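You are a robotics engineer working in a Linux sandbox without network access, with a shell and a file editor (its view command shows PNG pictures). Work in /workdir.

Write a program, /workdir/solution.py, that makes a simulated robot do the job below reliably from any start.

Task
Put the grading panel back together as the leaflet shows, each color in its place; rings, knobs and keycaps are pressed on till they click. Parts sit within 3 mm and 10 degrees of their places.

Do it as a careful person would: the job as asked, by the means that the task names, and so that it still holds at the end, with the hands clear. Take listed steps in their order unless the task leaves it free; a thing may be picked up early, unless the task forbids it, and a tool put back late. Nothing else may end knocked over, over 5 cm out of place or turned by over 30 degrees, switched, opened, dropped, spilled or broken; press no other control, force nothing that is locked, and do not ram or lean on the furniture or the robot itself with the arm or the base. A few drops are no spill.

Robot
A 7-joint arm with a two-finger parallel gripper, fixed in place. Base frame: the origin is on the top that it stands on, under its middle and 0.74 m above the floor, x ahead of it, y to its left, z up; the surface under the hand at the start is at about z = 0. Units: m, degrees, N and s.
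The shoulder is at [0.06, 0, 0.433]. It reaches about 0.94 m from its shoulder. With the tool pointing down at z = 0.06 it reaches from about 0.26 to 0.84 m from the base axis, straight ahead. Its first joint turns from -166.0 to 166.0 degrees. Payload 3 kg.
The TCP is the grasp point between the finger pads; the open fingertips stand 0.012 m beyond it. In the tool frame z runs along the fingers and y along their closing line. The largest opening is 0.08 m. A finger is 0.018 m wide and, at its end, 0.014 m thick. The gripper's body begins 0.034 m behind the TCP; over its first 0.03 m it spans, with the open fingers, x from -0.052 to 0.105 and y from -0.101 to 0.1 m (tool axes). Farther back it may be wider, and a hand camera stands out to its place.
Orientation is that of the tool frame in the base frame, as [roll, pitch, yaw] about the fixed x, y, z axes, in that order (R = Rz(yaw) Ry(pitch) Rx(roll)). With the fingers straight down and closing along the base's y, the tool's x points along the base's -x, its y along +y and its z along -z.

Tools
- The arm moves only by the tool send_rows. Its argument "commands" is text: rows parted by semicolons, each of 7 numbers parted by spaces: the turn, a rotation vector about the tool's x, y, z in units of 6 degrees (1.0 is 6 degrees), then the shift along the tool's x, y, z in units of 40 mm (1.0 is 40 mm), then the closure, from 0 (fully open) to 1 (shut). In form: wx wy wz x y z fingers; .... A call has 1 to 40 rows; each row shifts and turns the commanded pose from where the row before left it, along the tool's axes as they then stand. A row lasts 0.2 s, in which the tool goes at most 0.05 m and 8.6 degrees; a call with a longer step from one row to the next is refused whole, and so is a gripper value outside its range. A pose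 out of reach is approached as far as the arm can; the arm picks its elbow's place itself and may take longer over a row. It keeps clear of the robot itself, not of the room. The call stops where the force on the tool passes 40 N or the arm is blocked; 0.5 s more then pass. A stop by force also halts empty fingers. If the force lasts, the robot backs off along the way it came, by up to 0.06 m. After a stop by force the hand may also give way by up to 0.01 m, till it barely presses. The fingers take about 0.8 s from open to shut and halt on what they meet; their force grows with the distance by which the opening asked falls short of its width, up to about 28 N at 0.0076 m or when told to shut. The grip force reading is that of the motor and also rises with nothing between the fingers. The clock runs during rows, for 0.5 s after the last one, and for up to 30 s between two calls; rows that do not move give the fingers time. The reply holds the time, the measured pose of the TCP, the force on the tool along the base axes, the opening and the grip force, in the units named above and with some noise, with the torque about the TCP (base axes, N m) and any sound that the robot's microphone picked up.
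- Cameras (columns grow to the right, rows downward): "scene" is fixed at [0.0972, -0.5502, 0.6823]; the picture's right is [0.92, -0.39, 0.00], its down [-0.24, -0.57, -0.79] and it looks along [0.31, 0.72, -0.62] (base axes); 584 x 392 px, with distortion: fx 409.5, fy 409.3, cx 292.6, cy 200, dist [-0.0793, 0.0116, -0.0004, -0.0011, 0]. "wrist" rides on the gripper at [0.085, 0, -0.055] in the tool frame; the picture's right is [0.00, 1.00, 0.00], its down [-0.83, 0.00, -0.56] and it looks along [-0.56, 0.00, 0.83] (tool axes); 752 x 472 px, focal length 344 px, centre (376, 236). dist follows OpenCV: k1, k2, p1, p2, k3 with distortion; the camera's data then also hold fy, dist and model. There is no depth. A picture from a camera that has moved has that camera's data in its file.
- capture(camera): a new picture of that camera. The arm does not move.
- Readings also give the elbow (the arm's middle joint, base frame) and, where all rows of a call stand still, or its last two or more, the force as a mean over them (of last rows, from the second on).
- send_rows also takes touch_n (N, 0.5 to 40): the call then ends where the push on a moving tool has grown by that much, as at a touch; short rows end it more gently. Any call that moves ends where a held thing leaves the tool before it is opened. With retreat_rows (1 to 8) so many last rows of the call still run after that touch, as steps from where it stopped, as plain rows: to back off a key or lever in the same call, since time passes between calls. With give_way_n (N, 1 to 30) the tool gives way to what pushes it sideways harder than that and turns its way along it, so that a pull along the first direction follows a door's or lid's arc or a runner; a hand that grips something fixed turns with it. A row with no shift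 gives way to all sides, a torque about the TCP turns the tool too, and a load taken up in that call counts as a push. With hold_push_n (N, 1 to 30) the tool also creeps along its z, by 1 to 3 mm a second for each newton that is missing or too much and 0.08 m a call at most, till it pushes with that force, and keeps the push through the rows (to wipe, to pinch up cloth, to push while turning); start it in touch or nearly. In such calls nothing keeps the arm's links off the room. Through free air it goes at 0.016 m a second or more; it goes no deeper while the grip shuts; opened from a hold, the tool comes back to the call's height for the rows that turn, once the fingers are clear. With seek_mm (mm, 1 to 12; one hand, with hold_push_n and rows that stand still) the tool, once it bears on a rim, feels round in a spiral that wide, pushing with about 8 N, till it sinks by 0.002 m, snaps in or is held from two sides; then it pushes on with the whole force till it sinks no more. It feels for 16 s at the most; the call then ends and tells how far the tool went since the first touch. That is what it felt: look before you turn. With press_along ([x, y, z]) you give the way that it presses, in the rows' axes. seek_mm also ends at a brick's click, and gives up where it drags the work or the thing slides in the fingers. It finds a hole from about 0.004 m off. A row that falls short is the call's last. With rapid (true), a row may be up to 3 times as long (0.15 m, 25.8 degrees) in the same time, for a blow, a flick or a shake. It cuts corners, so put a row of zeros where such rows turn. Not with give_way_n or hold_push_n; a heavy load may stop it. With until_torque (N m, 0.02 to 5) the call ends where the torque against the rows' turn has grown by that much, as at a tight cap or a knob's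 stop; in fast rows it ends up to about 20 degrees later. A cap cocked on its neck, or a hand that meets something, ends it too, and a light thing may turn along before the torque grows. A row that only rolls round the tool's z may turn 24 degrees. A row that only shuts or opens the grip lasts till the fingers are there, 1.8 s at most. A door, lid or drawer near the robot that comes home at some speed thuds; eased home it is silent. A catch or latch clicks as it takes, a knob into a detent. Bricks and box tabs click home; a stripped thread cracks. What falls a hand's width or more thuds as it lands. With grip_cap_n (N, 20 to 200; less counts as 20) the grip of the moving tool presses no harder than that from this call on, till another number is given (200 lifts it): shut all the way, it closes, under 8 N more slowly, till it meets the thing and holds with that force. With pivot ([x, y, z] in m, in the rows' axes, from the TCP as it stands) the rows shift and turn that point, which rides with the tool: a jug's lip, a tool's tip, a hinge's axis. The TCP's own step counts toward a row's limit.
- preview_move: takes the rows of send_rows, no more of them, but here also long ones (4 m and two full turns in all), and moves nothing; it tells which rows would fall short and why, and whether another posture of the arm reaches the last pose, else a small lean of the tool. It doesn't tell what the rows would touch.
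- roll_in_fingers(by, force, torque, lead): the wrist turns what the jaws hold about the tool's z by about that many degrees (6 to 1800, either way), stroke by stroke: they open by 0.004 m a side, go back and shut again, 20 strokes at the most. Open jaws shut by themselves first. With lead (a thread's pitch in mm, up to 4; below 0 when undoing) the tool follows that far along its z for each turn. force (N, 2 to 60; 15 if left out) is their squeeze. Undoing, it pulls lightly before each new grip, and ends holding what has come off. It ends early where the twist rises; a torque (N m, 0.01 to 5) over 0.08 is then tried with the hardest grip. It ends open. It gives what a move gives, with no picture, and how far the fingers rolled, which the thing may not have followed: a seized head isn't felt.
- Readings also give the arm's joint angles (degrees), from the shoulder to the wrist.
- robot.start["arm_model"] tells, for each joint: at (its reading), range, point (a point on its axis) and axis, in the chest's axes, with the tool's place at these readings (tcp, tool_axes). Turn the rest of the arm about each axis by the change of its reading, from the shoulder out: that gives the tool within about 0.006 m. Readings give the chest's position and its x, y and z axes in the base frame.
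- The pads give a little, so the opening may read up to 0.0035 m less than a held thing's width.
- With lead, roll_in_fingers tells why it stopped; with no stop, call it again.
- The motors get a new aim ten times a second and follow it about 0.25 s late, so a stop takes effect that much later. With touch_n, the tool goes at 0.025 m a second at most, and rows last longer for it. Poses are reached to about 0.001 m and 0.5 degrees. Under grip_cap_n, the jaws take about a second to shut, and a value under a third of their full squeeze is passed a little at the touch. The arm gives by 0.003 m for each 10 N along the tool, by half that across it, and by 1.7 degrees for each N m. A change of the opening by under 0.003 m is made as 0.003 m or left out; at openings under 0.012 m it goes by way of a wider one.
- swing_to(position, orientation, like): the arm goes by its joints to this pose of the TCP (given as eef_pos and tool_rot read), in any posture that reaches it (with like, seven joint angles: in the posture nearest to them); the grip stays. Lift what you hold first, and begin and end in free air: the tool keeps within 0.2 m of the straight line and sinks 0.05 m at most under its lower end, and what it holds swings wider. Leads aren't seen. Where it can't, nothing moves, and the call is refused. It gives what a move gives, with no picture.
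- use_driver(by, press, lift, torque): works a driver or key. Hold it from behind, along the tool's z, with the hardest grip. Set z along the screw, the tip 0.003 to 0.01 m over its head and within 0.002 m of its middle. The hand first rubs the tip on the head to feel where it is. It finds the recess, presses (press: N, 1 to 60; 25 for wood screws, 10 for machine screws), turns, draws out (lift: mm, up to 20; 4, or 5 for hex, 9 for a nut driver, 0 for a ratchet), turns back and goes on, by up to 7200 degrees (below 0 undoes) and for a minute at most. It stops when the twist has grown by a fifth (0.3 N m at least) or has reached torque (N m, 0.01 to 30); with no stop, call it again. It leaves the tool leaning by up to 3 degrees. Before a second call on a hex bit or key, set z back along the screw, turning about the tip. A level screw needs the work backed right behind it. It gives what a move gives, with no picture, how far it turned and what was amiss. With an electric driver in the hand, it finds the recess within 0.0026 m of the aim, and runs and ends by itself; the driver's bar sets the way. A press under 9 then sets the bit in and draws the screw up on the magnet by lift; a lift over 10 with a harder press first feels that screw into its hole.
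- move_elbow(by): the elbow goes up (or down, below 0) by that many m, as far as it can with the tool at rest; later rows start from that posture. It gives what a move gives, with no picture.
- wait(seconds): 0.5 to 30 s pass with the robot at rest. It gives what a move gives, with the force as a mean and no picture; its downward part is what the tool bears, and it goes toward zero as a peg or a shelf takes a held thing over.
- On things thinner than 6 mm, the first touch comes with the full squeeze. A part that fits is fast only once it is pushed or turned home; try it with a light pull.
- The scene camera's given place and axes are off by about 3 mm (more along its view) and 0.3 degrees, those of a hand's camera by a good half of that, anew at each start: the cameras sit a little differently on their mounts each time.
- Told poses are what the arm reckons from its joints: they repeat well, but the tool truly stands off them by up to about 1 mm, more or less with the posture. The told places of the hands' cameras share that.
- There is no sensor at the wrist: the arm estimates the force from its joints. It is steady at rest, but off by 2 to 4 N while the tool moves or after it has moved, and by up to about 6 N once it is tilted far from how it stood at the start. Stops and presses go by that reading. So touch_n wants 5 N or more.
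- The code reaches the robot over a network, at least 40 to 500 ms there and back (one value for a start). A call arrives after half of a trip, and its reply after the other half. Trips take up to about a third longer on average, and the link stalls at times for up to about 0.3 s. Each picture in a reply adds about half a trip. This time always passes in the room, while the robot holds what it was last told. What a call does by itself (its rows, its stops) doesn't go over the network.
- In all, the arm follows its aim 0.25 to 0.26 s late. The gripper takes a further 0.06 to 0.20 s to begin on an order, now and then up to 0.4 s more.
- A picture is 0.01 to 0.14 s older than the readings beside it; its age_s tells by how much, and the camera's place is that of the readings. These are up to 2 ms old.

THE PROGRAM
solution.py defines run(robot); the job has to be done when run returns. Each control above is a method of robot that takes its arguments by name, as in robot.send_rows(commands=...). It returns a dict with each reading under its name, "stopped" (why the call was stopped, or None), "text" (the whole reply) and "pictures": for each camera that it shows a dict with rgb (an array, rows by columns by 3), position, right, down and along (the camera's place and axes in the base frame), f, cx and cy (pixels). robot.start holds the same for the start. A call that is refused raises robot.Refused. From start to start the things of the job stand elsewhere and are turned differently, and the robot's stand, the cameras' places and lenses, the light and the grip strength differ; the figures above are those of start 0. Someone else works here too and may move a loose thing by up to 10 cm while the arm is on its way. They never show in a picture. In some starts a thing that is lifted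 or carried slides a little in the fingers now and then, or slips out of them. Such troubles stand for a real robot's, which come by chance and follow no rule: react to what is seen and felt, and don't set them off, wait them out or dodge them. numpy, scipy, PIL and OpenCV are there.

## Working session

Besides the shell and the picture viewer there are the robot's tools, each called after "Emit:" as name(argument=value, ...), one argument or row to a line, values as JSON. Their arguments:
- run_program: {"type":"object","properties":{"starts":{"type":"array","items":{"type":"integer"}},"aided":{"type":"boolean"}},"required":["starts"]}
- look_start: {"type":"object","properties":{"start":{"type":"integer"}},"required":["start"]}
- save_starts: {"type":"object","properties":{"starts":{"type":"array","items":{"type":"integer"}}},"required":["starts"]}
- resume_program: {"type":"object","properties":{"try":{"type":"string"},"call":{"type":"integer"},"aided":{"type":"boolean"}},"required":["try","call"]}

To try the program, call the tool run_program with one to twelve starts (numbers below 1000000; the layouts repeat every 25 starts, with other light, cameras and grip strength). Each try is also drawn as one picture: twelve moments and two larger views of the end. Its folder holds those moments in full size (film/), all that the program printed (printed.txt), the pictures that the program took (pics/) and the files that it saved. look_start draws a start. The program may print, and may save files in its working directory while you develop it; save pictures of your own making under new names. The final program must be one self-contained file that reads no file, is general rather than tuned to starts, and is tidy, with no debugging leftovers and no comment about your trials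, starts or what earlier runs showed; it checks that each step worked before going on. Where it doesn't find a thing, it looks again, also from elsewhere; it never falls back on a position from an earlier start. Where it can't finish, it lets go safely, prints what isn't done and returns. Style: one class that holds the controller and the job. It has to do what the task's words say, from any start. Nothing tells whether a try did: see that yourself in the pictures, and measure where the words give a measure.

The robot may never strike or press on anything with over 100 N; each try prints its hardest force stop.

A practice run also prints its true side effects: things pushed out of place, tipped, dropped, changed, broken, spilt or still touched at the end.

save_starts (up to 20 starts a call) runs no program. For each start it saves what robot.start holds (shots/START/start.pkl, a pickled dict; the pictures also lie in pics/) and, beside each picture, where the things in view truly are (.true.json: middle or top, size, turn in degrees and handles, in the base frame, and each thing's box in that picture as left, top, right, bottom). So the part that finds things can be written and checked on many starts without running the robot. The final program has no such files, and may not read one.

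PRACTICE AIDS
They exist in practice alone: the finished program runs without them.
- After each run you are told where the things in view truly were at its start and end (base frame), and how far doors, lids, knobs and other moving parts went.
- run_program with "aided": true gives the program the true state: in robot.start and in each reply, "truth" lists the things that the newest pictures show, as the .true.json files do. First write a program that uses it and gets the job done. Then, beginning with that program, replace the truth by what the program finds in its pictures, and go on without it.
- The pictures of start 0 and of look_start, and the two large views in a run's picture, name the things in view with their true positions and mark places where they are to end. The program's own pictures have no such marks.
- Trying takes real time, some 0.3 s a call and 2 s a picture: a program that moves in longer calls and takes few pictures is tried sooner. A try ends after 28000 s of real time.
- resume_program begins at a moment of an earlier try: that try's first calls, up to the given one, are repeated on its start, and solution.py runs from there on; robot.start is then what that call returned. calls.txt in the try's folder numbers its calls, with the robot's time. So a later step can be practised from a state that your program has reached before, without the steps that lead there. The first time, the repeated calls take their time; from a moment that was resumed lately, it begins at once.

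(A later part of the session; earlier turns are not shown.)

```bash
cd /workdir; cat src/e_plan.py src/f_job.py
```

```text
    # ---------------------------------------------------------------- planning grips

    @staticmethod
    def grip_pose(part, yaw, lean):
        """The pose at which the pads lie on a part's axis, the fingertips just over its foot."""
        kind = KINDS[part.kind]
        if part.kind == "keycap":
            yaw += wrap(np.degrees(np.arctan2(part.axes[1, 0], part.axes[0, 0])) - yaw, 90)
        pad = 0.009 * (np.cos(np.radians(lean)) + abs(np.sin(np.radians(lean))))
        return backed(tool_pose(part.centre + (kind.tips + pad - kind.height / 2) * UP, yaw, lean), 0.003)

    def standing_parts(self):
        """The loose parts that the hand has to keep clear of."""
        return [part for part in self.parts if part.sure or part.trust > 0.6]

    def obstacles(self, target):
        """Upright cylinders round what stands near a target, as rows of x, y, radius and top."""
        rows = [[*self.on_panel(self.panel, seat.uv)[:2], *POSTS[seat.kind]]
                for seat in self.seats if seat.kind in POSTS and not seat.done]
        for part in self.standing_parts() + [self.seated_part(seat) for seat in self.seats if seat.done]:
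            kind = KINDS[part.kind]
            radius = kind.width * (0.62 if part.kind == "keycap" else 0.5)
            rows.append([*part.centre[:2], radius, part.centre[2] + kind.height / 2])
        rows = np.reshape(rows, (-1, 4))
        distance = np.linalg.norm(rows[:, :2] - target.centre[:2], axis=1)
        return rows[(distance > 0.008) & (distance < 0.2)]

    def clearance(self, target, pose, gap):
        """The least room round the hand, open for a part, on its way in to a pose."""
        opening = KINDS[target.kind].width + 2 * gap
        fingers = np.vstack([finger_points(opening, side, 0.006) for side in (-1, 1)])
        hand = np.vstack([box_points(box, 0.008) for box in HAND])
        points = np.vstack([fingers, hand]) @ pose.axes.T + pose.position
        way = np.vstack([points[::3] + step for step in (0.015 * UP, -0.03 * pose.axes[:, 2])] + [points])
        rooms = [off_plate(way), np.hypot(*(way[way[:, 2] > PLATE[0][2]] - SHOULDER).T[:2]).min() - TRUNK]
        low = points[points[:, 2] < 0.065]
        for x, y, radius, top in self.obstacles(target):
            rooms.append(np.maximum(np.hypot(low[:, 0] - x, low[:, 1] - y) - radius, low[:, 2] - top).min())
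        beside = (abs(self.panel_uv(points)) - PANEL_HALF).max(1)
        over_panel = np.maximum(beside, points[:, 2] - PANEL_TOP)
        rooms.append(over_panel.min() + 0.008 * (beside[0] < 0))
        rooms.append(min(over_panel[len(fingers):].min(), points[len(fingers):, 2].min() - TRAY_FLOOR))
        return min(rooms)

    def hidden(self, target, pose):
        """Whether the robot's plate would hide a target from the camera with the tool at a pose."""
        return off_plate(np.linspace(pose.position + pose.axes @ self.mount_place, target.centre, 30)) < 0.008

    def grips(self, target, gap, leans=LEANS):
        """The poses at which the hand has room to hold a part, the easiest first."""
        poses = []
        for lean in leans:
            for yaw in range(0, 360, 90 if target.kind == "keycap" else 15):
                pose = self.grip_pose(target, yaw, lean)
                if 80 < pose.twist < 375 and wrist_line(pose)[0] < 0.708 and cramp(pose) < 4:
                    room = self.clearance(target, pose, gap)
                    pose.target, pose.gap = target, gap
                    pose.cost = (abs(lean) / 10 + 0.5 * (lean < 0) + abs(pose.twist - 180) / 180
                                 + max(0.0, 0.01 - room) / 0.004 + cramp(pose) + overhang(pose) / 0.015
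                                 + self.hidden(target, pose) + 3 * self.hidden(target, backed(pose, HOVER)))
                    if room > 0.002:
                        poses.append(pose)
        return sorted(poses, key=lambda pose: pose.cost)

    def reachable(self, pose):
        """Whether the arm gets to a grip by way of its hovering pose, with a little to spare."""
        if not hasattr(pose, "reachable"):
            pose.reachable = self.in_reach(self.route(backed(pose, HOVER)) + [
                shifted(pose, 0.015 * UP), pose, shifted(pose, -0.003 * UP)])
        return pose.reachable

    def pair(self, picks, places):
        """The easiest pick for which there is a place with the same lean."""
        pairs = [(pick, place) for pick in picks for place in places if pick.lean == place.lean]
        for pick, place in sorted(pairs, key=lambda pair: pair[0].cost + pair[1].cost):
            if self.reachable(pick) and self.reachable(place):
                return pick
        return None

    def roughness(self, part, yaw):
        """How strong a line, such as a tray's rim, runs where the fingers come down beside a part."""
        kind = KINDS[part.kind]
        grounds = [sighting.ground for sighting in part.sightings if self.same(sighting, part)]
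        if kind.tips > TRAY_RIM or not grounds:
            return 0.0
        along, out = np.meshgrid((-0.009, 0.0, 0.009), kind.width / 2 + np.arange(0.001, 0.022, 0.001))
        points = np.vstack([along[..., None] * heading(yaw) + out[..., None] * heading(yaw + side)
                            for side in (-90, 90)]) + np.r_[part.centre[:2], TRAY_RIM]
        return np.mean([sample(ground.lines, project(ground, points)).max() for ground in grounds])

    def pick_grips(self, part):
        """The poses for taking a loose part; those on rough ground or like one that has failed count as hard."""
        picks = self.grips(part, PICK_GAP) or self.grips(part, RELEASE_GAP)
        for pick in picks:
            pick.cost += np.interp(self.roughness(part, pick.yaw), (0.03, 0.07, 0.25), (0, 2, 3))
            pick.cost += 2 * sum(np.cos(np.radians(pick.yaw - grip.yaw)) ** 2 for grip in part.failed_grips)
        return picks

    def seat_grips(self, seat):
        """The poses for holding a part on its seat; steep leans only if nothing else reaches it."""
        places = self.grips(self.seated_part(seat), RELEASE_GAP)
        gentle = [place for place in places if abs(place.lean) <= 28]
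        return gentle if any(map(self.reachable, gentle)) else places

    def spot_grips(self, part, leans):
        """The poses for standing a part where an earlier one stood, best in easy reach."""
        targets = [Record(kind=part.kind, colour=part.colour, axes=turn(UP, polar(spot.centre)[1]),
                          centre=spot.centre + (KINDS[part.kind].height - KINDS[spot.kind].height) / 2 * UP)
                   for spot in self.free_spots if (spot.kind == "ball") == (part.kind == "ball")]
        targets = [target for target in targets if self.is_free(target)]
        easy = [target for target in targets if 0.25 < polar(target.centre)[0] < 0.72] or targets
        nearest = sorted(easy, key=lambda target: np.linalg.norm(target.centre - part.centre))[:4]
        return sorted((pose for target in nearest for pose in self.grips(target, PICK_GAP, leans)),
                      key=lambda pose: pose.cost)

    def is_free(self, target):
        return self.on_table(target.centre) and not any(
            self.overlap(target, part, 0.01) for part in self.standing_parts())

    # ---------------------------------------------------------------- handling a part

    def carried(self, view):
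        """The held part as it should stand in a picture."""
        return Record(kind=self.held.kind, colour=self.held.colour, axes=view.tool_axes @ self.held.axes,
                      centre=view.tool + view.tool_axes @ self.held.centre)

    def holding_pose(self, target, yaw):
        """The pose at which the held part stands where the target does."""
        pose = self.grip_pose(target, yaw, self.held.grip.lean)
        return tool_pose(target.centre - pose.axes @ self.held.centre, pose.yaw, pose.lean)

    def forget(self, part):
        self.parts = [other for other in self.parts if other is not part]

    def reach_for(self, part, grip):
        """Looks at a part from just above and brings the open fingers round it; returns its fit."""
        gap = grip.gap
        self.closure = 1 - (KINDS[part.kind].width + 2 * gap) / FULL_OPENING
        self.travel(backed(grip, HOVER))
        above = self.look()
        self.note(above)
        if all(other is not part for other in self.parts):
            raise RuntimeError("the part is no longer where it was seen")
        grip = self.grip_pose(part, grip.yaw, grip.lean)
        if self.clearance(part, grip, gap) < 0:
            raise RuntimeError("something stands in the hand's way")
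        self.move(backed(grip, 0.035), grip, touch_n=10)
        if np.linalg.norm(self.aim.position - grip.position) > 0.004:
            raise RuntimeError("the hand met something on its way to the part")
        if self.hidden(part, grip):
            return part
        freedoms = [(0.001 * unit(part.centre - above.origin), NONE, 4),
                    ((0.001, 0, 0), NONE, 0.3), ((0, 0.001, 0), NONE, 0.3)]
        fit = self.fit_part(self.look(), part, freedoms, (8, 5, 3, 2, 2))
        if fit.quality < 0.35:
            self.forget(part)
            raise RuntimeError("the part is not between the fingers")
        grip = self.grip_pose(fit, grip.yaw, grip.lean)
        if np.linalg.norm(self.measured().position - grip.position) > 0.0015:
            self.move(grip, touch_n=10)
        if self.measured().position[2] > grip.position[2] + 0.0025:
            raise RuntimeError("a finger stands on something beside the part")
        return fit

    def pick_up(self, part, grip):
        """Takes a loose part and lifts it."""
        self.last_place = part.centre
        part.failed_grips.append(grip)
        fit = self.reach_for(part, grip)
        self.set_opening(0.0)
        if not 0 < KINDS[part.kind].width - self.state["opening"] < 0.0035:
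            raise RuntimeError("the fingers did not close on the part as they should")
        now, grip = self.measured(), self.grip_pose(fit, grip.yaw, grip.lean)
        grip.target = fit
        self.held = Record(kind=part.kind, colour=part.colour, grip=grip, sightings=part.sightings, tries=0,
                           centre=now.axes.T @ (fit.centre - now.position) * (1, 0, 1),
                           axes=grip.axes.T @ turn(UP, grip.yaw))
        self.forget(part)
        self.free_spots.append(fit)
        self.go(shifted(backed(grip, 0.006), 0.006 * UP), backed(grip, HOVER))

    def let_go(self):
        """Opens the fingers and backs the hand away."""
        width = KINDS[self.held.kind].width if self.held else self.state["opening"]
        self.held = None
        self.set_opening(width + 2 * RELEASE_GAP)
        self.move(backed(self.aim, HOVER))

    def set_down(self):
        """Stands the held part on a free spot, or else where it came from, to be taken anew."""
        held = self.held
        part = Record(kind=held.kind, colour=held.colour, centre=self.aim.position)
        place = next(filter(self.reachable, self.spot_grips(part, [held.grip.lean])), held.grip)
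        self.travel(backed(place, HOVER))
        self.note(self.look())
        if not self.is_free(place.target):
            raise RuntimeError("the spot for the part is taken")
        pose = self.holding_pose(place.target, place.yaw)
        self.go(shifted(pose, 0.015 * UP))
        self.lower(shifted(pose, -0.006 * UP))
        self.let_go()
        self.last_place = place.target.centre
        self.parts.append(self.new_part(kind=held.kind, colour=held.colour, centre=place.target.centre,
                                        axes=place.target.axes, sure=True, sightings=held.sightings))

    def lower(self, pose):
        """Goes slowly down toward a pose till the held part bears on something."""
        self.move(pose, stride=0.0015, touch_n=6)

    def press(self, force, seek):
        """Pushes straight down with a force, first feeling round for the post if seek is given."""
        options = {"seek_mm": seek} if seek else {}
        self.send(self.still(5 if seek else 10), hold_push_n=force,
                  press_along=(self.aim.axes.T @ -UP).tolist(), **options)
        self.aim = self.measured()

    def holds_fast(self):
        """Tries the held part with a light pull; a loose one comes up off its seat."""
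        self.send(self.still(3))
        self.move(shifted(self.aim, 0.012 * UP), stride=0.001, touch_n=7)
        return bool(self.state["stopped"]) and self.state["wrist_force"][2] < -6

    def ball_in_well(self, seat):
        """Whether a picture shows a ball in a well; an empty one is darker than even the black ball."""
        view = self.look()
        ball = self.fit_part(view, self.seated_part(seat), [(0.001 * axis, NONE, 0.7) for axis in np.eye(3)])
        face, ground = self.shade(view, ball)
        return ball.quality > 0.7 or face.mean() > 0.35 * ground.mean()

    def hover_at(self, seat):
        """Brings the held part over its seat and returns the grip to put it on with, if there is one."""
        places = [place for place in self.seat_grips(seat) if place.lean == self.held.grip.lean]
        place = next(filter(self.reachable, places), None)
        if place:
            self.travel(backed(shifted(place, 0.02 * UP), 0.035))
        return place

    def put_on(self, seat, place):
        """Sets the held part on its seat and presses it till it clicks."""
        kind = KINDS[seat.kind]
        self.held.tries += 1
        home = self.holding_pose(self.seated_part(seat), place.yaw)
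        above = shifted(home, (kind.entry + 0.008) * UP)
        self.go(above)
        self.settle(above)
        if seat.kind == "ball":
            self.lower(shifted(home, 0.009 * UP))
            self.let_go()
            seat.done = self.ball_in_well(seat)
            return
        self.clicked = False
        self.lower(shifted(home, -0.003 * UP))
        for force, seek in kind.presses:
            if not self.clicked:
                self.press(force, seek)
        if not (self.clicked or self.holds_fast()):
            raise RuntimeError("the part did not click")
        seat.done = True
        self.let_go()

    # ---------------------------------------------------------------- the job

    def fetch(self, seat):
        """Picks up a part for a seat, if it can with a lean of the hand that suits the seat."""
        alike = [other for other in self.steps[0] if not other.done] if seat.kind == "ball" else [seat]
        self.survey(alike, self.last_place)
        parts = sorted(self.sure_parts(seat), key=lambda part: (len(part.failed_grips) // 2,
                                                                abs(polar(part.centre)[0] - 0.45)))
        if not parts:
            raise RuntimeError("the part was not found")
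        places = self.seat_grips(seat)
        if not any(map(self.reachable, places)):
            raise RuntimeError("the seat is out of reach")
        for part in parts:
            picks = self.pick_grips(part)
            pick = self.pair(picks, places) or self.pair(picks, self.spot_grips(part, {pick.lean for pick in picks}))
            if pick:
                self.pick_up(part, pick)
                return
        self.last_place = parts[0].centre
        raise RuntimeError("no grip on the part is in reach")

    def deliver(self, seat):
        """Puts the held part on its seat, or sets it down if it has to be gripped anew."""
        place = self.belongs(self.held, seat) and self.held.tries < 2 and self.hover_at(seat)
        if place and not self.track_panel(self.look(), 2):
            self.refind_panel()
            place = self.hover_at(seat)
        if place:
            self.put_on(seat, place)
        else:
            self.set_down()

    def get_clear(self):
        """Takes the hand up from whatever it is at."""
        if self.aim.position[2] < 0.07:
            if self.held:
                self.move(shifted(self.aim, 0.015 * UP), backed(shifted(self.aim, 0.02 * UP), 0.035))
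            else:
                self.let_go()
        self.swing(lookout(self.last_place))

    def fill(self, seat):
        """Brings a part to a seat, starting over where something goes amiss."""
        for _ in range(5):
            if seat.done or self.state["t"] > PATIENCE:
                return
            try:
                if not self.held:
                    self.fetch(seat)
                self.deliver(seat)
            except (RuntimeError, self.robot.Refused) as trouble:
                print(f"{seat.colour} {seat.kind}: {trouble}")
                self.recover()

    def recover(self):
        with suppress(RuntimeError, self.robot.Refused):
            self.get_clear()
            self.note(self.look())

    def ready(self, seat):
        """Whether a seat is still bare and, if it is a ring's, its ball is in."""
        return not seat.done and not (seat.kind == "ring" and any(
            ball.uv == seat.uv and not ball.done for ball in self.steps[0]))

    def assemble(self):
        """Finds the panel and the parts and goes through the leaflet's steps."""
        if not self.search_panel(self.make_view(self.robot.start["pictures"]["wrist"])):
            self.search_table(self.aim.position)
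        self.calibrate()
        self.survey(self.seats, self.panel)
        for step in self.steps:
            if step[0].kind != "ball":
                step = sorted(step, key=lambda seat: polar(self.seated_part(seat).centre)[0])
            for seat in 2 * step:
                if self.ready(seat):
                    self.fill(seat)
        for seat in filter(self.ready, self.seats):
            self.fill(seat)

    def finish(self):
        """Sets down what is still held, takes the hand up and tells what is not done."""
        for _ in range(3):
            if self.held:
                with suppress(RuntimeError, self.robot.Refused):
                    self.get_clear()
                    self.set_down()
        with suppress(RuntimeError, self.robot.Refused):
            self.get_clear()
        for seat in self.seats:
            if not seat.done:
                print(f"Not done: one {seat.colour} {seat.kind} is not on its seat.")

    def run(self):
        try:
            self.assemble()
        except (RuntimeError, self.robot.Refused) as trouble:
            print(f"Stopped: {trouble}")
        finally:
            self.finish()


def run(robot):
    PanelJob(robot).run()
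```

```bash
cd /workdir; sed -n 85,175p runs/018_start142/log.txt | cut -c1-260
```

```text
   done True
=== FILL ball grey (0.0, -0.047) [273.7, 367.7, 29.0]
53 preview 9 ok
54 preview 10 ok
-- pick ball grey [387.9, 632.7, 21.0] pose [387.9, 632.7, 28.5] yaw 240 twist 177 lean 0 rough 0 cost 0.0
55 send_rows 11 {} t 84.2 [387.8, 632.9, 88.0] [-179.9, 0.0, -120.0] F [0.5, -0.7, 0.3] op 0.0485 0.0 J [59, 57, 3, 81, -5, 41, 5]  
56 capture
   note 25 sure 19 missing []
57 send_rows 3 {'touch_n': 10} t 88.3 [387.5, 632.7, 27.9] [-179.9, 0.0, -120.0] F [1.2, 0.1, -0.3] op 0.0485 0.0 J [59, 66, 3, 75, -5, 38, 5]  
58 capture
59 send_rows 1 {} t 89.7 [387.4, 632.8, 28.0] [-179.9, 0.0, -120.0] F [0.8, 0.2, -0.4] op 0.0325 32.2 J [59, 66, 3, 75, -5, 38, 5]  
60 send_rows 4 {} t 91.2 [388.0, 633.0, 87.9] [-179.9, 0.0, -120.0] F [1.1, -0.1, -0.8] op 0.0325 31.9 J [59, 57, 4, 81, -5, 41, 5]  
   held [-0.03, -0.0, 6.84] hover [387.9, 632.7, 21.0] q 0.83 close [388.3, 632.3, 21.2] q 0.77 L [0.83, 0.87, 0.82, 0.7, 0.77, 0.75]
61 preview 10 ok
62 send_rows 11 {} t 94.9 [273.7, 367.1, 91.8] [-179.9, -0.3, -120.0] F [1.4, 1.5, 0.7] op 0.0325 32.1 J [56, 27, 1, 146, -7, 5, 5]  
63 capture
   inhand grey trackball [-0.0, 1.0, -0.0] tilt 0
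   panel True [255.03, 411.0, 0.11, 23.73]
-- put pose [273.7, 367.7, 36.5] yaw 240 twist 180 lean 0
64 send_rows 2 {} t 96.2 [274.0, 367.6, 62.8] [-179.9, -0.2, -120.0] F [-1.0, -0.1, 0.4] op 0.0325 32.0 J [57, 33, 0, 144, -7, 2, 5]  
65 send_rows 13 {'touch_n': 6} t 99.5 [273.9, 367.6, 45.5] [-179.9, -0.3, -120.0] F [1.7, -0.4, 1.4] op 0.0325 31.5 J [58, 36, 0, 143, -7, 0, 6]  
66 send_rows 1 {} t 100.5 [273.9, 367.5, 45.5] [-179.9, -0.3, -120.0] F [1.6, -0.5, 1.7] op 0.0395 0.1 J [58, 36, 0, 143, -7, 0, 6]  
67 send_rows 3 {} t 101.8 [273.9, 367.5, 105.3] [-179.9, -0.3, -120.0] F [1.1, -1.3, 0.1] op 0.0395 0.0 J [56, 25, 2, 147, -7, 7, 5]  
68 capture
   TRUTH new grey trackball [0.273, 0.368, 0.029] 87.0 15
   done True
=== FILL ball white (0.092, -0.047) [358.2, 405.0, 29.1]
69 preview 9 ok
70 preview 9 ok
-- pick ball white [218.5, 639.1, 21.0] pose [218.5, 639.1, 28.5] yaw 255 twist 179 lean 0 rough 0 cost 0.0
71 send_rows 10 {} t 106.2 [217.9, 638.9, 88.4] [179.9, -0.5, -104.9] F [0.3, 0.0, 0.2] op 0.0475 0.0 J [70, 50, 6, 97, -8, 33, 6]  
72 capture
   note 24 sure 18 missing []
73 send_rows 3 {'touch_n': 10} t 110.4 [218.6, 638.9, 28.0] [179.9, -0.4, -105.0] F [-0.3, -0.2, 2.7] op 0.0475 0.0 J [70, 58, 5, 92, -9, 30, 6]  
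74 capture
75 send_rows 1 {} t 112.3 [218.5, 639.0, 28.2] [179.8, -0.4, -105.0] F [-1.0, -0.1, 2.8] op 0.0325 32.1 J [70, 58, 5, 92, -9, 30, 6]  
76 send_rows 4 {} t 113.8 [218.8, 638.7, 89.0] [179.9, -0.3, -105.0] F [1.6, -0.9, -0.4] op 0.0325 32.1 J [69, 49, 6, 97, -9, 33, 6]  
   held [-0.11, -0.0, 7.02] hover [218.8, 639.2, 21.0] q 0.96 close [218.8, 639.0, 21.2] q 0.77 L [1.36, 1.14, 1.32, 1.22, 1.33, 1.31]
77 preview 9 ok
78 send_rows 10 {} t 117.2 [358.8, 404.7, 92.3] [-179.7, -0.2, -120.1] F [-1.0, 0.2, -1.3] op 0.0325 32.1 J [49, 33, 2, 132, -7, 14, 0]  
79 capture
   inhand white trackball [-0.0, 1.0, 1.0] tilt 2
   panel True [254.88, 410.91, 0.11, 23.73]
-- put pose [358.2, 405.0, 36.6] yaw 240 twist 186 lean 0
80 send_rows 2 {} t 118.5 [358.0, 404.1, 62.2] [-179.7, -0.2, -120.1] F [0.3, 0.1, 0.6] op 0.0325 31.8 J [50, 38, 2, 130, -8, 11, 0]  
81 send_rows 2 {} t 119.6 [357.9, 405.0, 62.0] [179.5, -0.2, -120.0] F [1.5, 0.4, 0.4] op 0.0325 31.8 J [49, 38, 3, 130, -7, 11, 0]  
82 send_rows 13 {'touch_n': 6} t 122.8 [358.0, 405.4, 45.3] [179.6, -0.2, -120.1] F [1.0, -1.3, 2.8] op 0.0325 31.6 J [49, 41, 2, 129, -7, 10, 0]  
83 send_rows 1 {} t 123.8 [358.0, 405.4, 45.3] [179.6, -0.2, -120.1] F [1.0, -1.3, 3.1] op 0.0395 0.0 J [49, 41, 2, 129, -7, 10, 0]  
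84 send_rows 3 {} t 125.1 [358.1, 405.0, 105.7] [179.6, -0.1, -120.1] F [1.7, 0.5, -0.7] op 0.0395 0.0 J [49, 31, 3, 133, -5, 15, -2]  
85 capture
   TRUTH new white trackball [0.357, 0.405, 0.029] 73.0 10
   done True
=== FILL ring silver (-0.092, -0.047) [189.6, 330.9, 33.6]
86 preview 9 ok
87 preview 9 ok
-- pick ring silver [85.0, 689.7, 11.0] pose [85.0, 689.7, 21.0] yaw 270 twist 182 lean 0 rough 13 cost 0.0
88 send_rows 14 {} t 130.0 [83.9, 689.7, 83.7] [179.5, 0.2, -89.9] F [1.1, 0.7, 0.5] op 0.0714 0.0 J [78, 55, 10, 88, -13, 37, 5]  
89 capture
   note 24 sure 17 missing []
90 send_rows 3 {'touch_n': 10} t 134.1 [83.8, 689.8, 21.1] [-179.9, -0.2, -90.0] F [1.4, -0.4, 1.4] op 0.0714 0.0 J [80, 64, 9, 82, -14, 35, 6]  
91 capture
   TRUTH new trackball ring [0.047, 0.64, 0.007] -11.0 0
PRINT silver ring: the part is not between the fingers
!! recover RuntimeError: the part is not between the fingers
92 send_rows 1 {} t 135.3 [83.9, 689.7, 20.9] [-179.9, -0.2, -90.0] F [1.3, -0.3, 1.4] op 0.0775 0.0 J [80, 64, 9, 82, -14, 35, 6]  
93 send_rows 3 {} t 136.6 [83.8, 690.2, 81.2] [-179.9, -0.2, -90.0] F [-0.3, -0.4, -0.5] op 0.0775 0.1 J [79, 55, 10, 87, -14, 37, 6]  
94 send_rows 8 {} t 138.8 [76.8, 519.5, 329.6] [-179.7, 0.0, -90.0] F [0.2, 1.3, -0.1] op 0.0775 0.0 J [70, 3, 17, 131, -1, 45, 0]  
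95 swing_to 1 {'position': [0.08, 0.52, 0.33], 'orientation': [-180.0, -0.92, -92.07], 'like': [87.93, 0.0, 0.0, 140.0, 0.0, 60.0, 0.0]} t 140.1 [78.8, 519.3, 330.3] [-179.8, -0.9, -91.9] F [-0.6, 1.2, 1.0] op 0.0775 0.0 J [85, 3, 2, 130, 0, 47, 0]  
96 capture
   note 23 sure 16 missing [('silver', 'ring'), ('silver', 'ring'), ('silver', 'ring')]
97 preview 9 ok
98 preview 10 ok
99 preview 9 ok
-- pick ring silver [306.9, 736.2, 11.0] pose [306.3, 736.2, 22.6] yaw 360 twist 286 lean 12 rough 15 cost 1.8
100 send_rows 25 {} t 147.5 [293.2, 735.9, 80.1] [-179.9, -11.8, -0.1] F [0.4, -0.1, 0.3] op 0.0714 0.0 J [72, 70, 3, 59, -19, 48, -94]  
101 capture
   note 23 sure 16 missing [('silver', 'ring'), ('silver', 'ring'), ('silver', 'ring')]
102 send_rows 3 {'touch_n': 10} t 151.4 [305.9, 735.3, 21.8] [-179.9, -11.8, -0.1] F [0.5, -0.5, 1.3] op 0.0714 0.0 J [71, 81, 3, 47, -19, 49, -95]  
103 capture
104 send_rows 1 {} t 153.4 [305.9, 735.3, 21.7] [-179.9, -11.8, -0.1] F [0.4, -0.7, 1.6] op 0.0572 31.5 J [71, 81, 3, 47, -19, 49, -95]  
105 send_rows 4 {} t 154.8 [294.1, 735.3, 80.2] [-179.9, -11.8, -0.1] F [1.2, 0.0, 0.6] op 0.0572 31.7 J [71, 70, 3, 59, -19, 48, -93]  
   held [-0.46, -0.0, 10.8] hover [307.4, 735.9, 11.0] q 0.81 close [307.7, 735.8, 11.0] q 0.76 L [1.28, 1.11, 1.59, 1.13, 1.15, 1.12]
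106 preview 10 ok
107 preview 10 ok
108 send_rows 20 {} t 160.2 [189.9, 339.2, 98.9] [-179.9, -12.1, -105.2] F [0.5, 0.3, 0.4] op 0.0572 32.0 J [82, 23, -10, 151, 11, 18, -13]  
109 capture
   inhand trackball ring [-1.0, 3.0, -0.0] tilt 0
   panel True [255.17, 410.9, -0.66, 23.71]
-- put pose [189.7, 331.5, 45.2] yaw 255 twist 186 lean 12
110 send_rows 2 {} t 161.6 [189.7, 332.1, 56.9] [179.7, -11.7, -105.0] F [1.3, -0.4, -0.4] op 0.0572 31.7 J [78, 31, -5, 149, 14, 11, -15]  
111 send_rows 2 {} t 162.6 [190.8, 332.1, 55.9] [-180.0, -12.2, -105.1] F [0.7, -0.5, 0.0] op 0.0572 31.7 J [78, 31, -6, 148, 13, 12, -15]  
```

```bash
cd /workdir; sed -n 176,300p runs/018_start142/log.txt | cut -c1-260; ls runs/018_start142 runs/018_start142/pics | head -30
```

```text
112 send_rows 12 {'touch_n': 6} t 164.9 [191.0, 333.3, 48.0] [-180.0, -12.2, -105.1] F [1.9, 0.4, 0.1] op 0.0572 32.1 J [78, 33, -5, 148, 13, 11, -15] stopped in row 8: the force on the tool changed by as much as was asked; the commanded pose now lies on the r
113 send_rows 10 {'hold_push_n': 22, 'press_along': [-0.21, 0.0, 0.98]} t 167.6 [190.2, 333.9, 46.0] [179.6, -12.1, -105.0] F [-0.7, -3.1, 19.7] op 0.0572 31.8 J [77, 33, -5, 147, 13, 11, -15]  
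114 send_rows 10 {'hold_push_n': 28, 'press_along': [-0.21, -0.01, 0.98]} t 170.2 [190.1, 334.8, 40.6] [179.8, -12.0, -104.9] F [-2.6, -1.7, 23.7] op 0.0574 31.8 J [77, 34, -4, 147, 13, 10, -15]  
115 send_rows 5 {'hold_push_n': 28, 'press_along': [-0.21, -0.0, 0.98], 'seek_mm': 4} t 171.3 [189.1, 333.1, 40.1] [-180.0, -12.2, -105.1] F [0.9, 0.1, -0.3] op 0.0572 31.6 J [77, 34, -4, 147, 13, 10, -15] stopped in row 3: the force on the tool passed its lim
!! pull test
116 send_rows 3 {} t 172.6 [189.0, 333.2, 40.1] [-180.0, -12.2, -105.1] F [0.9, 0.1, -0.4] op 0.0572 31.5 J [77, 34, -4, 147, 13, 10, -15]  
117 send_rows 13 {'touch_n': 7} t 175.8 [189.4, 333.4, 51.8] [-180.0, -12.2, -105.1] F [0.8, -0.8, -2.4] op 0.0572 31.5 J [78, 32, -5, 148, 13, 11, -15]  
PRINT silver ring: the part did not click
!! recover RuntimeError: the part did not click
118 send_rows 3 {} t 177.0 [191.2, 340.3, 106.2] [-180.0, -12.2, -105.1] F [1.2, -0.5, 0.0] op 0.0572 32.1 J [82, 21, -10, 151, 9, 19, -12]  
119 send_rows 7 {} t 179.1 [212.3, 391.6, 330.3] [179.9, 0.0, -105.4] F [0.1, 0.4, -0.4] op 0.0572 32.5 J [84, -13, -16, 149, -5, 43, -1]  
120 swing_to 1 {'position': [0.23, 0.49, 0.33], 'orientation': [180.0, 0.0, -108.54], 'like': [71.46, 0.0, 0.0, 140.0, 0.0, 60.0, 0.0]} t 180.4 [225.0, 493.2, 329.4] [-179.9, -0.1, -108.3] F [1.7, -2.5, 1.7] op 0.0572 31.6 J [85, 3, -13, 131, 0, 46, 0]  
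121 capture
   TRUTH new trackball ring [0.225, 0.492, 0.324] -23.0 10
   inhand trackball ring [-1.0, -0.0, 5.0] tilt 10
   note 21 sure 15 missing [('silver', 'ring'), ('silver', 'ring'), ('silver', 'ring')]
122 preview 9 ok
123 preview 9 ok
124 send_rows 11 {} t 184.7 [191.1, 338.6, 99.1] [179.7, -11.7, -105.1] F [0.4, -0.5, -0.4] op 0.0572 31.5 J [80, 22, -8, 151, 10, 17, -12]  
125 capture
   inhand trackball ring [-1.0, 0.0, 5.0] tilt 2
   panel True [255.22, 410.57, -0.38, 23.71]
-- put pose [190.0, 331.5, 44.5] yaw 255 twist 186 lean 12
126 send_rows 2 {} t 186.1 [189.5, 332.4, 56.5] [179.7, -11.7, -105.1] F [-0.4, -0.3, -0.4] op 0.0572 31.8 J [77, 31, -5, 149, 12, 11, -14]  
127 send_rows 2 {} t 187.1 [190.3, 332.9, 57.8] [-180.0, -12.2, -105.1] F [-0.6, -0.5, -1.2] op 0.0572 31.9 J [77, 31, -5, 149, 11, 12, -13]  
128 send_rows 12 {'touch_n': 6} t 190.1 [190.8, 332.8, 41.4] [-180.0, -12.2, -105.1] F [0.8, 0.8, 0.0] op 0.0572 32.0 J [76, 34, -4, 147, 11, 10, -14]  
129 send_rows 10 {'hold_push_n': 22, 'press_along': [-0.21, 0.0, 0.98]} t 191.4 [189.6, 333.4, 40.0] [179.9, -11.9, -105.1] F [0.6, -0.5, -0.2] op 0.0572 32.1 J [76, 34, -4, 147, 12, 10, -14] stopped in row 4: the force on the tool passed its limit at 40 N (th
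130 send_rows 10 {'hold_push_n': 28, 'press_along': [-0.21, -0.0, 0.98]} t 193.2 [189.5, 333.7, 39.9] [179.9, -11.7, -105.1] F [0.5, -1.0, 2.1] op 0.0572 31.0 J [76, 34, -4, 147, 11, 9, -14] stopped in row 4: the force on the tool passed its limit at 40 N (the
131 send_rows 5 {'hold_push_n': 28, 'press_along': [-0.2, -0.0, 0.98], 'seek_mm': 4} t 199.7 [189.6, 333.0, 39.9] [180.0, -11.9, -107.1] F [0.4, -0.4, -0.9] op 0.0572 32.2 J [76, 34, -3, 147, 12, 10, -12] stopped in row 5: the force on the tool passed its limi
!! pull test
132 send_rows 3 {} t 200.9 [189.5, 333.1, 39.9] [180.0, -11.9, -107.1] F [0.1, -0.6, -0.2] op 0.0572 32.0 J [76, 34, -3, 147, 12, 10, -12]  
133 send_rows 13 {'touch_n': 7} t 204.1 [189.6, 333.5, 52.1] [-179.9, -11.9, -107.1] F [0.4, 0.5, -1.5] op 0.0572 32.0 J [76, 32, -4, 148, 11, 11, -12]  
PRINT silver ring: the part did not click
!! recover RuntimeError: the part did not click
134 send_rows 3 {} t 205.4 [192.0, 340.4, 106.1] [-179.9, -11.9, -107.1] F [-0.2, -0.2, -1.2] op 0.0572 32.1 J [80, 21, -8, 151, 8, 19, -9]  
135 send_rows 7 {} t 207.4 [212.1, 391.6, 330.6] [179.9, 0.0, -107.4] F [-0.4, -0.5, -0.8] op 0.0572 31.9 J [82, -13, -13, 149, -4, 43, 0]  
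136 swing_to 1 {'position': [0.23, 0.49, 0.33], 'orientation': [180.0, 0.0, -108.54], 'like': [71.46, 0.0, 0.0, 140.0, 0.0, 60.0, 0.0]} t 208.9 [225.1, 493.5, 329.6] [-179.9, 0.0, -108.7] F [0.2, -1.2, 0.0] op 0.0572 31.9 J [82, 3, -11, 131, 0, 46, 0]  
137 capture
   inhand trackball ring [-1.0, -1.0, 5.0] tilt 11
   note 21 sure 15 missing [('silver', 'ring'), ('silver', 'ring'), ('silver', 'ring')]
-- set_down
138 preview 10 ok
139 send_rows 25 {} t 215.4 [294.0, 735.0, 81.2] [-179.7, -11.8, -0.3] F [-0.4, -1.2, -0.3] op 0.0572 31.5 J [74, 69, 0, 60, -15, 47, -95]  
140 capture
   inhand trackball ring [-1.0, -0.0, 6.0] tilt 2
   note 22 sure 15 missing [('silver', 'ring'), ('silver', 'ring'), ('silver', 'ring')]
141 send_rows 3 {} t 217.3 [304.7, 735.3, 36.5] [-179.9, -11.8, 0.1] F [0.3, 0.2, 0.4] op 0.0572 32.0 J [73, 78, 0, 51, -15, 48, -96]  
142 send_rows 15 {'touch_n': 6} t 220.9 [304.9, 736.0, 17.6] [180.0, -11.8, 0.2] F [0.2, -1.1, 4.8] op 0.0572 32.3 J [73, 82, 0, 45, -15, 49, -96]  
143 send_rows 1 {} t 222.4 [304.8, 735.8, 17.6] [180.0, -11.8, 0.2] F [0.3, -0.1, 1.0] op 0.0642 0.2 J [73, 82, 0, 45, -15, 49, -96]  
144 send_rows 3 {} t 223.6 [292.4, 735.5, 74.9] [180.0, -11.9, 0.2] F [0.8, -0.2, 0.6] op 0.0642 0.0 J [73, 70, 0, 59, -16, 47, -95]  
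145 preview 10 ok
146 preview 11 ok
-- pick ring silver [48.8, 637.9, 11.0] pose [48.8, 637.9, 21.0] yaw 270 twist 179 lean 0 rough 19 cost 0.0
147 send_rows 21 {} t 229.9 [48.6, 638.3, 79.6] [-179.8, 0.0, -90.0] F [0.7, -0.7, 1.6] op 0.0722 0.0 J [98, 48, -7, 102, 10, 29, -5]  
148 capture
   note 23 sure 16 missing [('silver', 'ring'), ('silver', 'ring'), ('silver', 'ring')]
149 send_rows 3 {'touch_n': 10} t 233.8 [48.1, 637.1, 19.7] [-179.8, 0.0, -90.0] F [-0.4, -0.2, 1.1] op 0.0722 0.1 J [97, 57, -5, 97, 10, 26, -5]  
150 capture
151 send_rows 2 {'touch_n': 10} t 235.0 [48.5, 638.6, 16.7] [-179.8, -0.1, -90.0] F [0.2, 0.2, 1.0] op 0.0722 0.0 J [97, 57, -5, 96, 10, 26, -5]  
152 send_rows 1 {} t 236.8 [48.4, 638.7, 16.8] [-179.8, 0.0, -90.0] F [0.1, 0.2, 1.0] op 0.0559 32.1 J [97, 57, -5, 96, 10, 26, -5]  
153 send_rows 4 {} t 238.2 [48.2, 638.6, 78.2] [179.7, 0.0, -90.0] F [0.5, 0.4, -1.1] op 0.0559 32.0 J [98, 48, -7, 102, 11, 29, -6]  
   held [0.09, 0.0, 8.64] hover [48.0, 637.0, 11.0] q 0.84 close [48.2, 638.6, 8.2] q 0.74 L [0.96, 1.18, 1.04]
154 preview 9 ok
155 send_rows 10 {} t 241.5 [189.7, 329.7, 97.4] [179.9, 0.2, -105.3] F [-0.2, -0.1, 1.1] op 0.0559 32.3 J [70, 23, 2, 158, 20, -2, -21]  
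156 capture
   inhand trackball ring [-1.0, 3.0, -1.0] tilt 0
   panel True [255.36, 410.4, -0.29, 23.97]
-- put pose [189.9, 330.5, 43.1] yaw 255 twist 186 lean 0
157 send_rows 2 {} t 242.9 [189.7, 329.9, 54.6] [179.9, 0.3, -105.2] F [0.6, -0.9, 0.6] op 0.0559 31.6 J [67, 33, 5, 154, 19, -8, -22]  
158 send_rows 2 {} t 243.9 [190.5, 330.4, 54.3] [-179.9, -0.2, -104.7] F [0.4, -1.6, 0.6] op 0.0559 31.9 J [68, 33, 4, 154, 19, -7, -22]  
159 send_rows 12 {'touch_n': 6} t 246.2 [190.1, 330.1, 46.2] [-179.9, -0.2, -104.8] F [0.3, -0.9, -0.3] op 0.0559 31.3 J [67, 34, 4, 153, 19, -9, -22] stopped in row 8: the force on the tool changed by as much as was asked; the commanded pose now lies on the r
160 send_rows 10 {'hold_push_n': 22, 'press_along': [-0.0, 0.0, 1.0]} t 248.8 [188.7, 329.5, 43.0] [179.9, -0.2, -104.7] F [-4.4, -5.9, 21.3] op 0.0557 31.2 J [67, 35, 5, 153, 18, -9, -22]  {'heard': 'snap'}
161 send_rows 1 {} t 250.3 [188.6, 329.5, 42.9] [179.9, -0.2, -104.7] F [2.1, -0.2, 1.7] op 0.0636 0.1 J [67, 35, 5, 153, 18, -9, -22]  
162 send_rows 3 {} t 251.5 [190.8, 330.0, 96.5] [179.9, -0.2, -104.7] F [0.4, -0.4, -0.5] op 0.0636 0.0 J [71, 23, 1, 158, 19, -1, -21]  
   done True
=== FILL ring silver (0.0, -0.047) [274.5, 367.5, 33.2]
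163 preview 9 ok
164 preview 10 ok
165 preview 9 ok
-- pick ring silver [307.7, 735.8, 11.0] pose [307.0, 735.8, 22.6] yaw 360 twist 286 lean 12 rough 14 cost 1.8
166 send_rows 20 {} t 257.6 [295.7, 736.0, 80.3] [179.8, -12.1, 0.1] F [-0.1, 0.0, 1.0] op 0.0716 0.2 J [72, 70, 2, 58, -18, 48, -94]  
167 capture
   note 22 sure 15 missing [('silver', 'ring'), ('silver', 'ring')]
168 send_rows 3 {'touch_n': 10} t 261.5 [308.2, 735.8, 23.4] [179.9, -12.2, 0.0] F [-0.5, -1.0, 1.9] op 0.0716 0.0 J [72, 81, 2, 46, -18, 49, -96]  
169 capture
170 send_rows 1 {} t 263.5 [308.0, 736.0, 23.7] [179.9, -12.2, -0.1] F [-0.7, -1.1, 1.2] op 0.0568 31.0 J [72, 81, 2, 46, -18, 49, -95]  
171 send_rows 4 {} t 264.9 [295.7, 735.8, 81.9] [179.9, -12.2, -0.1] F [1.2, -1.6, -0.2] op 0.0568 31.6 J [72, 70, 2, 59, -19, 48, -94]  
   held [-1.96, 0.0, 12.52] hover [308.5, 736.0, 11.0] q 0.77 close [308.7, 735.9, 11.1] q 0.77 L [1.29, 1.11, 1.59, 1.13, 1.15]
172 preview 10 ok
173 preview 10 ok
174 send_rows 20 {} t 270.5 [277.2, 373.8, 99.1] [-179.9, -11.9, -120.1] F [0.2, 0.0, -0.3] op 0.0568 31.7 J [76, 28, -13, 138, 16, 26, -11]  
175 capture
   inhand trackball ring [1.0, 2.0, -1.0] tilt 0
   panel True [255.18, 410.44, 0.16, 24.01]
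-- put pose [274.8, 368.0, 44.8] yaw 240 twist 180 lean 12
176 send_rows 2 {} t 271.9 [273.4, 368.3, 59.4] [-180.0, -11.8, -120.1] F [-0.3, -0.4, -1.1] op 0.0568 31.2 J [73, 34, -10, 137, 18, 21, -13]  
177 send_rows 2 {} t 272.9 [274.5, 367.8, 59.4] [-180.0, -11.9, -120.1] F [-0.7, 0.5, -0.7] op 0.0568 32.3 J [73, 34, -10, 137, 18, 21, -13]  
178 send_rows 12 {'touch_n': 6} t 275.7 [273.3, 367.4, 47.2] [180.0, -11.9, -120.0] F [-1.7, -0.9, 1.2] op 0.0568 31.0 J [72, 37, -9, 136, 19, 20, -13] stopped in row 11: the force on the tool changed by as much as was asked; the commanded pose now lies on the
179 send_rows 10 {'hold_push_n': 22, 'press_along': [-0.21, -0.0, 0.98]} t 278.4 [273.4, 368.1, 44.5] [-179.9, -12.0, -119.9] F [-5.8, -6.6, 22.4] op 0.0568 31.8 J [72, 37, -9, 135, 18, 20, -13]  {'heard': 'snap'}
180 send_rows 1 {} t 280.7 [273.4, 368.1, 44.5] [-179.9, -12.0, -119.9] F [0.9, 0.6, -0.1] op 0.0638 0.1 J [72, 37, -9, 135, 18, 20, -13]  
181 send_rows 3 {} t 282.0 [280.8, 378.9, 96.3] [179.8, -12.1, -120.2] F [0.0, -1.2, 0.7] op 0.0638 0.1 J [74, 29, -12, 137, 15, 26, -11]  
   done True
=== FILL ring silver (0.092, -0.047) [358.3, 404.9, 33.7]
182 send_rows 7 {} t 284.0 [281.0, 378.8, 329.8] [-179.9, -0.1, -120.3] F [0.3, -0.4, -1.9] op 0.0638 0.0 J [77, -10, -17, 146, -4, 43, 3]  
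183 swing_to 1 {'position': [0.22, 0.49, 0.33], 'orientation': [-180.0, 0.0, -108.0], 'like': [72.0, 0.0, 0.0, 140.0, 0.0, 60.0, 0.0]} t 285.5 [220.4, 494.7, 330.1] [-180.0, 0.0, -108.3] F [1.0, 0.0, -0.8] op 0.0638 0.0 J [82, 3, -10, 131, 0, 46, 0]  
184 send_rows 1 {} t 286.9 [220.8, 494.7, 330.1] [179.9, 0.0, -107.9] F [-0.1, -0.6, -0.8] op 0.0 23.2 J [82, 3, -10, 131, 0, 46, 0]  
185 capture
   note 21 sure 15 missing []
186 preview 9 ok
187 preview 10 ok
188 preview 9 ok
-- pick ring silver [391.8, 733.3, 11.0] pose [390.9, 732.8, 23.4] yaw 390 twist 321 lean 20 rough 11 cost 2.8
189 send_rows 29 {} t 295.2 [372.0, 722.7, 79.1] [179.9, -19.9, 30.4] F [0.1, -1.7, 1.3] op 0.072 0.0 J [67, 67, 0, 68, -23, 30, -123]  
190 capture
   note 21 sure 15 missing []
191 send_rows 3 {'touch_n': 10} t 299.1 [390.3, 732.6, 23.0] [179.9, -20.0, 30.4] F [0.8, -0.6, 2.3] op 0.072 0.0 J [66, 82, 0, 50, -22, 33, -126]  
192 capture
193 send_rows 1 {} t 300.9 [390.2, 732.7, 23.1] [179.9, -20.0, 30.4] F [0.8, -0.6, 2.2] op 0.0572 31.4 J [66, 82, 0, 50, -22, 33, -126]  
194 send_rows 4 {} t 302.3 [372.6, 722.4, 78.4] [179.9, -20.0, 30.3] F [1.2, 0.2, 1.6] op 0.0572 32.2 J [68, 67, -1, 68, -22, 30, -124]  
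   held [-2.52, 0.0, 12.77] hover [392.2, 733.2, 11.0] q 0.72 close [392.2, 733.2, 10.2] q 0.73 L [1.41, 1.15, 1.71]
195 preview 10 ok
196 preview 10 ok
197 send_rows 24 {} t 308.9 [364.5, 416.4, 99.1] [179.9, -20.0, -119.8] F [-0.3, -0.3, -1.3] op 0.0572 32.0 J [79, 41, -25, 115, 21, 48, -19]  
198 capture
   inhand trackball ring [-1.0, 2.0, 0.0] tilt 0
runs/018_start142:
calls.txt
film
film.png
log.txt
pics
printed.txt
solution.py
states.pkl

runs/018_start142/pics:
000_scene.json
000_scene.png
000_wrist.json
000_wrist.png
005_wrist.json
005_wrist.png
007_wrist.json
007_wrist.png
012_wrist.json
012_wrist.png
016_wrist.json
016_wrist.png
019_wrist.json
019_wrist.png
023_wrist.json
023_wrist.png
027_wrist.json
027_wrist.png
029_wrist.json
```

```bash
cd /workdir; cat dev/x_log.py; cat dev/build.py
```

```text
import json as _json, time as _time, pickle as _pickle, traceback as _tb
_log=open('log.txt','w')
def _L(*a): print(*a,file=_log); _log.flush()
import builtins as _b
def print(*a,**k):
    if 'file' in k: _b.print(*a,**k)
    else:
        _b.print('PRINT',*a,file=_log); _log.flush()
        if str(a[0]).startswith(('Not done','Stopped','calls')): _b.print(*a)
def _r(x,n=1): return [round(float(v),n) for v in np.ravel(x)]
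_KNOWN=('stopped','text','t','eef_pos','tool_rot','wrist_force','wrist_torque','opening','grip_force','joint angles','elbow',"joints allow a turn about the tool's z of",'chest position','chest axes','truth','pictures','mean force','stops so far')
class _Proxy:
    def __init__(s,r): s.r=r; s.start=r.start; s.Refused=r.Refused; s.n=0; s.truth=None; s.pics=0; s.known={}
    def __getattr__(s,name):
        def call(**k):
            s.n+=1
            try: r=getattr(s.r,name)(**k)
            except s.Refused as e: _L(s.n,name,'REFUSED',e); raise
            o={a:(b if not isinstance(b,list) else _r(b,2)) for a,b in k.items() if a!='commands'}
            if name=='capture':
                s.truth=r.get('truth'); _L(s.n,'capture')
                T=s.truth or []
                if isinstance(T,dict): T=T.get('things',[])
                for t in T:
                    old=s.known.setdefault(t['name'],[])
                    if all(np.linalg.norm(np.array(t['centre'])-o)>.004 for o in old):
                        old.append(np.array(t['centre']))
                        if s.n>35 and (t['centre'][2]<.026 or t['tilt']>8): _L('   TRUTH new',t['name'],t['centre'],t['yaw'],t['tilt'])
            elif name=='preview_move': _L(s.n,'preview',len(k['commands'].split(';')),'ok' if 'fall short' not in r['text'] else r['text'][:260].replace('\n',' '))
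            else: _L(s.n,name,len(k.get('commands','').split(';')),o,'t',r['t'],_r(np.array(r['eef_pos'])*1e3),r['tool_rot'],'F',r['wrist_force'],'op',r['opening'],r['grip_force'],'J',[int(j) for j in r['joint angles']],(r['stopped'] or '')[:110],{a:b for a,b in r.items() if a not in _KNOWN and not a.startswith('stopped')} or '')
            return r
        return call
def _wrap(name,before=None,after=None):
    f=getattr(PanelJob,name)
    def g(self,*a,**k):
        if before: before(self,*a,**k)
        r=f(self,*a,**k)
        if after: after(self,r,*a,**k)
        return r
    setattr(PanelJob,name,g)
def _P(p): return 'pose %s yaw %.0f twist %.0f lean %.0f'%(_r(p.position*1e3),p.yaw,p.twist,p.lean)
def _near(J,c):
    T=J.robot.truth or []
    if isinstance(T,dict): T=T.get('things',[])
    T=[t for t in T if np.linalg.norm(np.array(t['centre'])-c)<.025]
    return [(t['name'],t['centre'],t['yaw'],t['tilt']) for t in T]
_wrap('fill',lambda J,s:_L('=== FILL',s.kind,s.colour,s.uv,_r(J.seated_part(s).centre*1e3)))
_wrap('pick_up',lambda J,p,g:_L('-- pick',p.kind,p.colour,_r(p.centre*1e3),_P(g),'rough %.0f cost %.1f'%(J.roughness(p,g.yaw)*1e3,g.cost)),lambda J,r,p,g:_L('   held',_r(J.held.centre*1e3,2),'hover',_r(p.centre*1e3),'q %.2f'%getattr(p,'quality',-1),'close',_r(J.free_spots[-1].centre*1e3),'q %.2f'%getattr(J.free_spots[-1],'quality',-1),'L',_r([s.lightness for s in p.sightings],2)))
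_wrap('put_on',lambda J,s,g,*a:_L('-- put',_P(g)),lambda J,r,s,g,*a:_L('   done',s.done))
_wrap('set_down',lambda J:_L('-- set_down'))
_wrap('recover',lambda J:_L('!! recover',_tb.format_exc().strip().splitlines()[-1]))
_wrap('refind_panel',lambda J:_L('!! refind panel'))
_wrap('holds_fast',lambda J:_L('!! pull test'))
_wrap('track_panel',None,lambda J,r,*a,**k:_L('   panel',r,None if J.panel is None else _r(J.panel*[1e3,1e3,1e3,1],2)))
_wrap('note',None,lambda J,r,v:_L('   note',len(J.parts),'sure',sum(p.sure for p in J.parts),'missing',[(s.colour,s.kind) for s in J.missing([s for s in J.seats if not s.done])][:5]))
_wrap('calibrate',None,lambda J,r:_L('   mount',_r(J.mount_error,2)))
_states=[]
def _lean(p): return dict(vars(p),failed_grips=[],ground=None,sightings=[Record(**dict(vars(s),ground=None)) for s in p.sightings])
def _after_look(J,v):
    J.robot.pics+=1
    _states.append(dict(call=J.robot.n,state={a:b for a,b in J.state.items() if a not in('pictures','text','truth')},panel=J.panel,err=J.mount_error,held=J.held and dict(vars(J.held),sightings=[],grip=None),done=[s.done for s in J.seats],parts=[_lean(p) for p in J.parts],truth=J.robot.truth))
_wrap('look',None,_after_look)
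def _inhand(J,v):
    if J.held:
        c=J.carried(v); T=[t for t in _near(J,c.centre) if J.held.kind in t[0]]
        if T: _L('   inhand',T[0][0],_r(np.array(T[0][1])*1e3-c.centre*1e3,0),'tilt',T[0][3])
_wrap('look',None,_inhand)
def _end(J,r):
    if J.panel is not None: J.swing(lookout(J.panel)); J.look()
_wrap('finish',None,_end)
_run=run
def run(robot):
    t=_time.time(); p=_Proxy(robot)
    try: _run(p)
    except Exception: _L(_tb.format_exc()); raise
    finally:
        _pickle.dump(_states,open('states.pkl','wb')); print('calls',p.n,'pics',p.pics,'real %.0f s'%(_time.time()-t))
import sys,glob
src=''.join(open(f).read() for f in sorted(glob.glob('/workdir/src/?_*.py')))
for extra in sys.argv[1:]: src+='\n'+open(extra).read()
compile(src,'s','exec')
open('/workdir/solution.py','w').write(src)
print(len(src.splitlines()),'lines')
```

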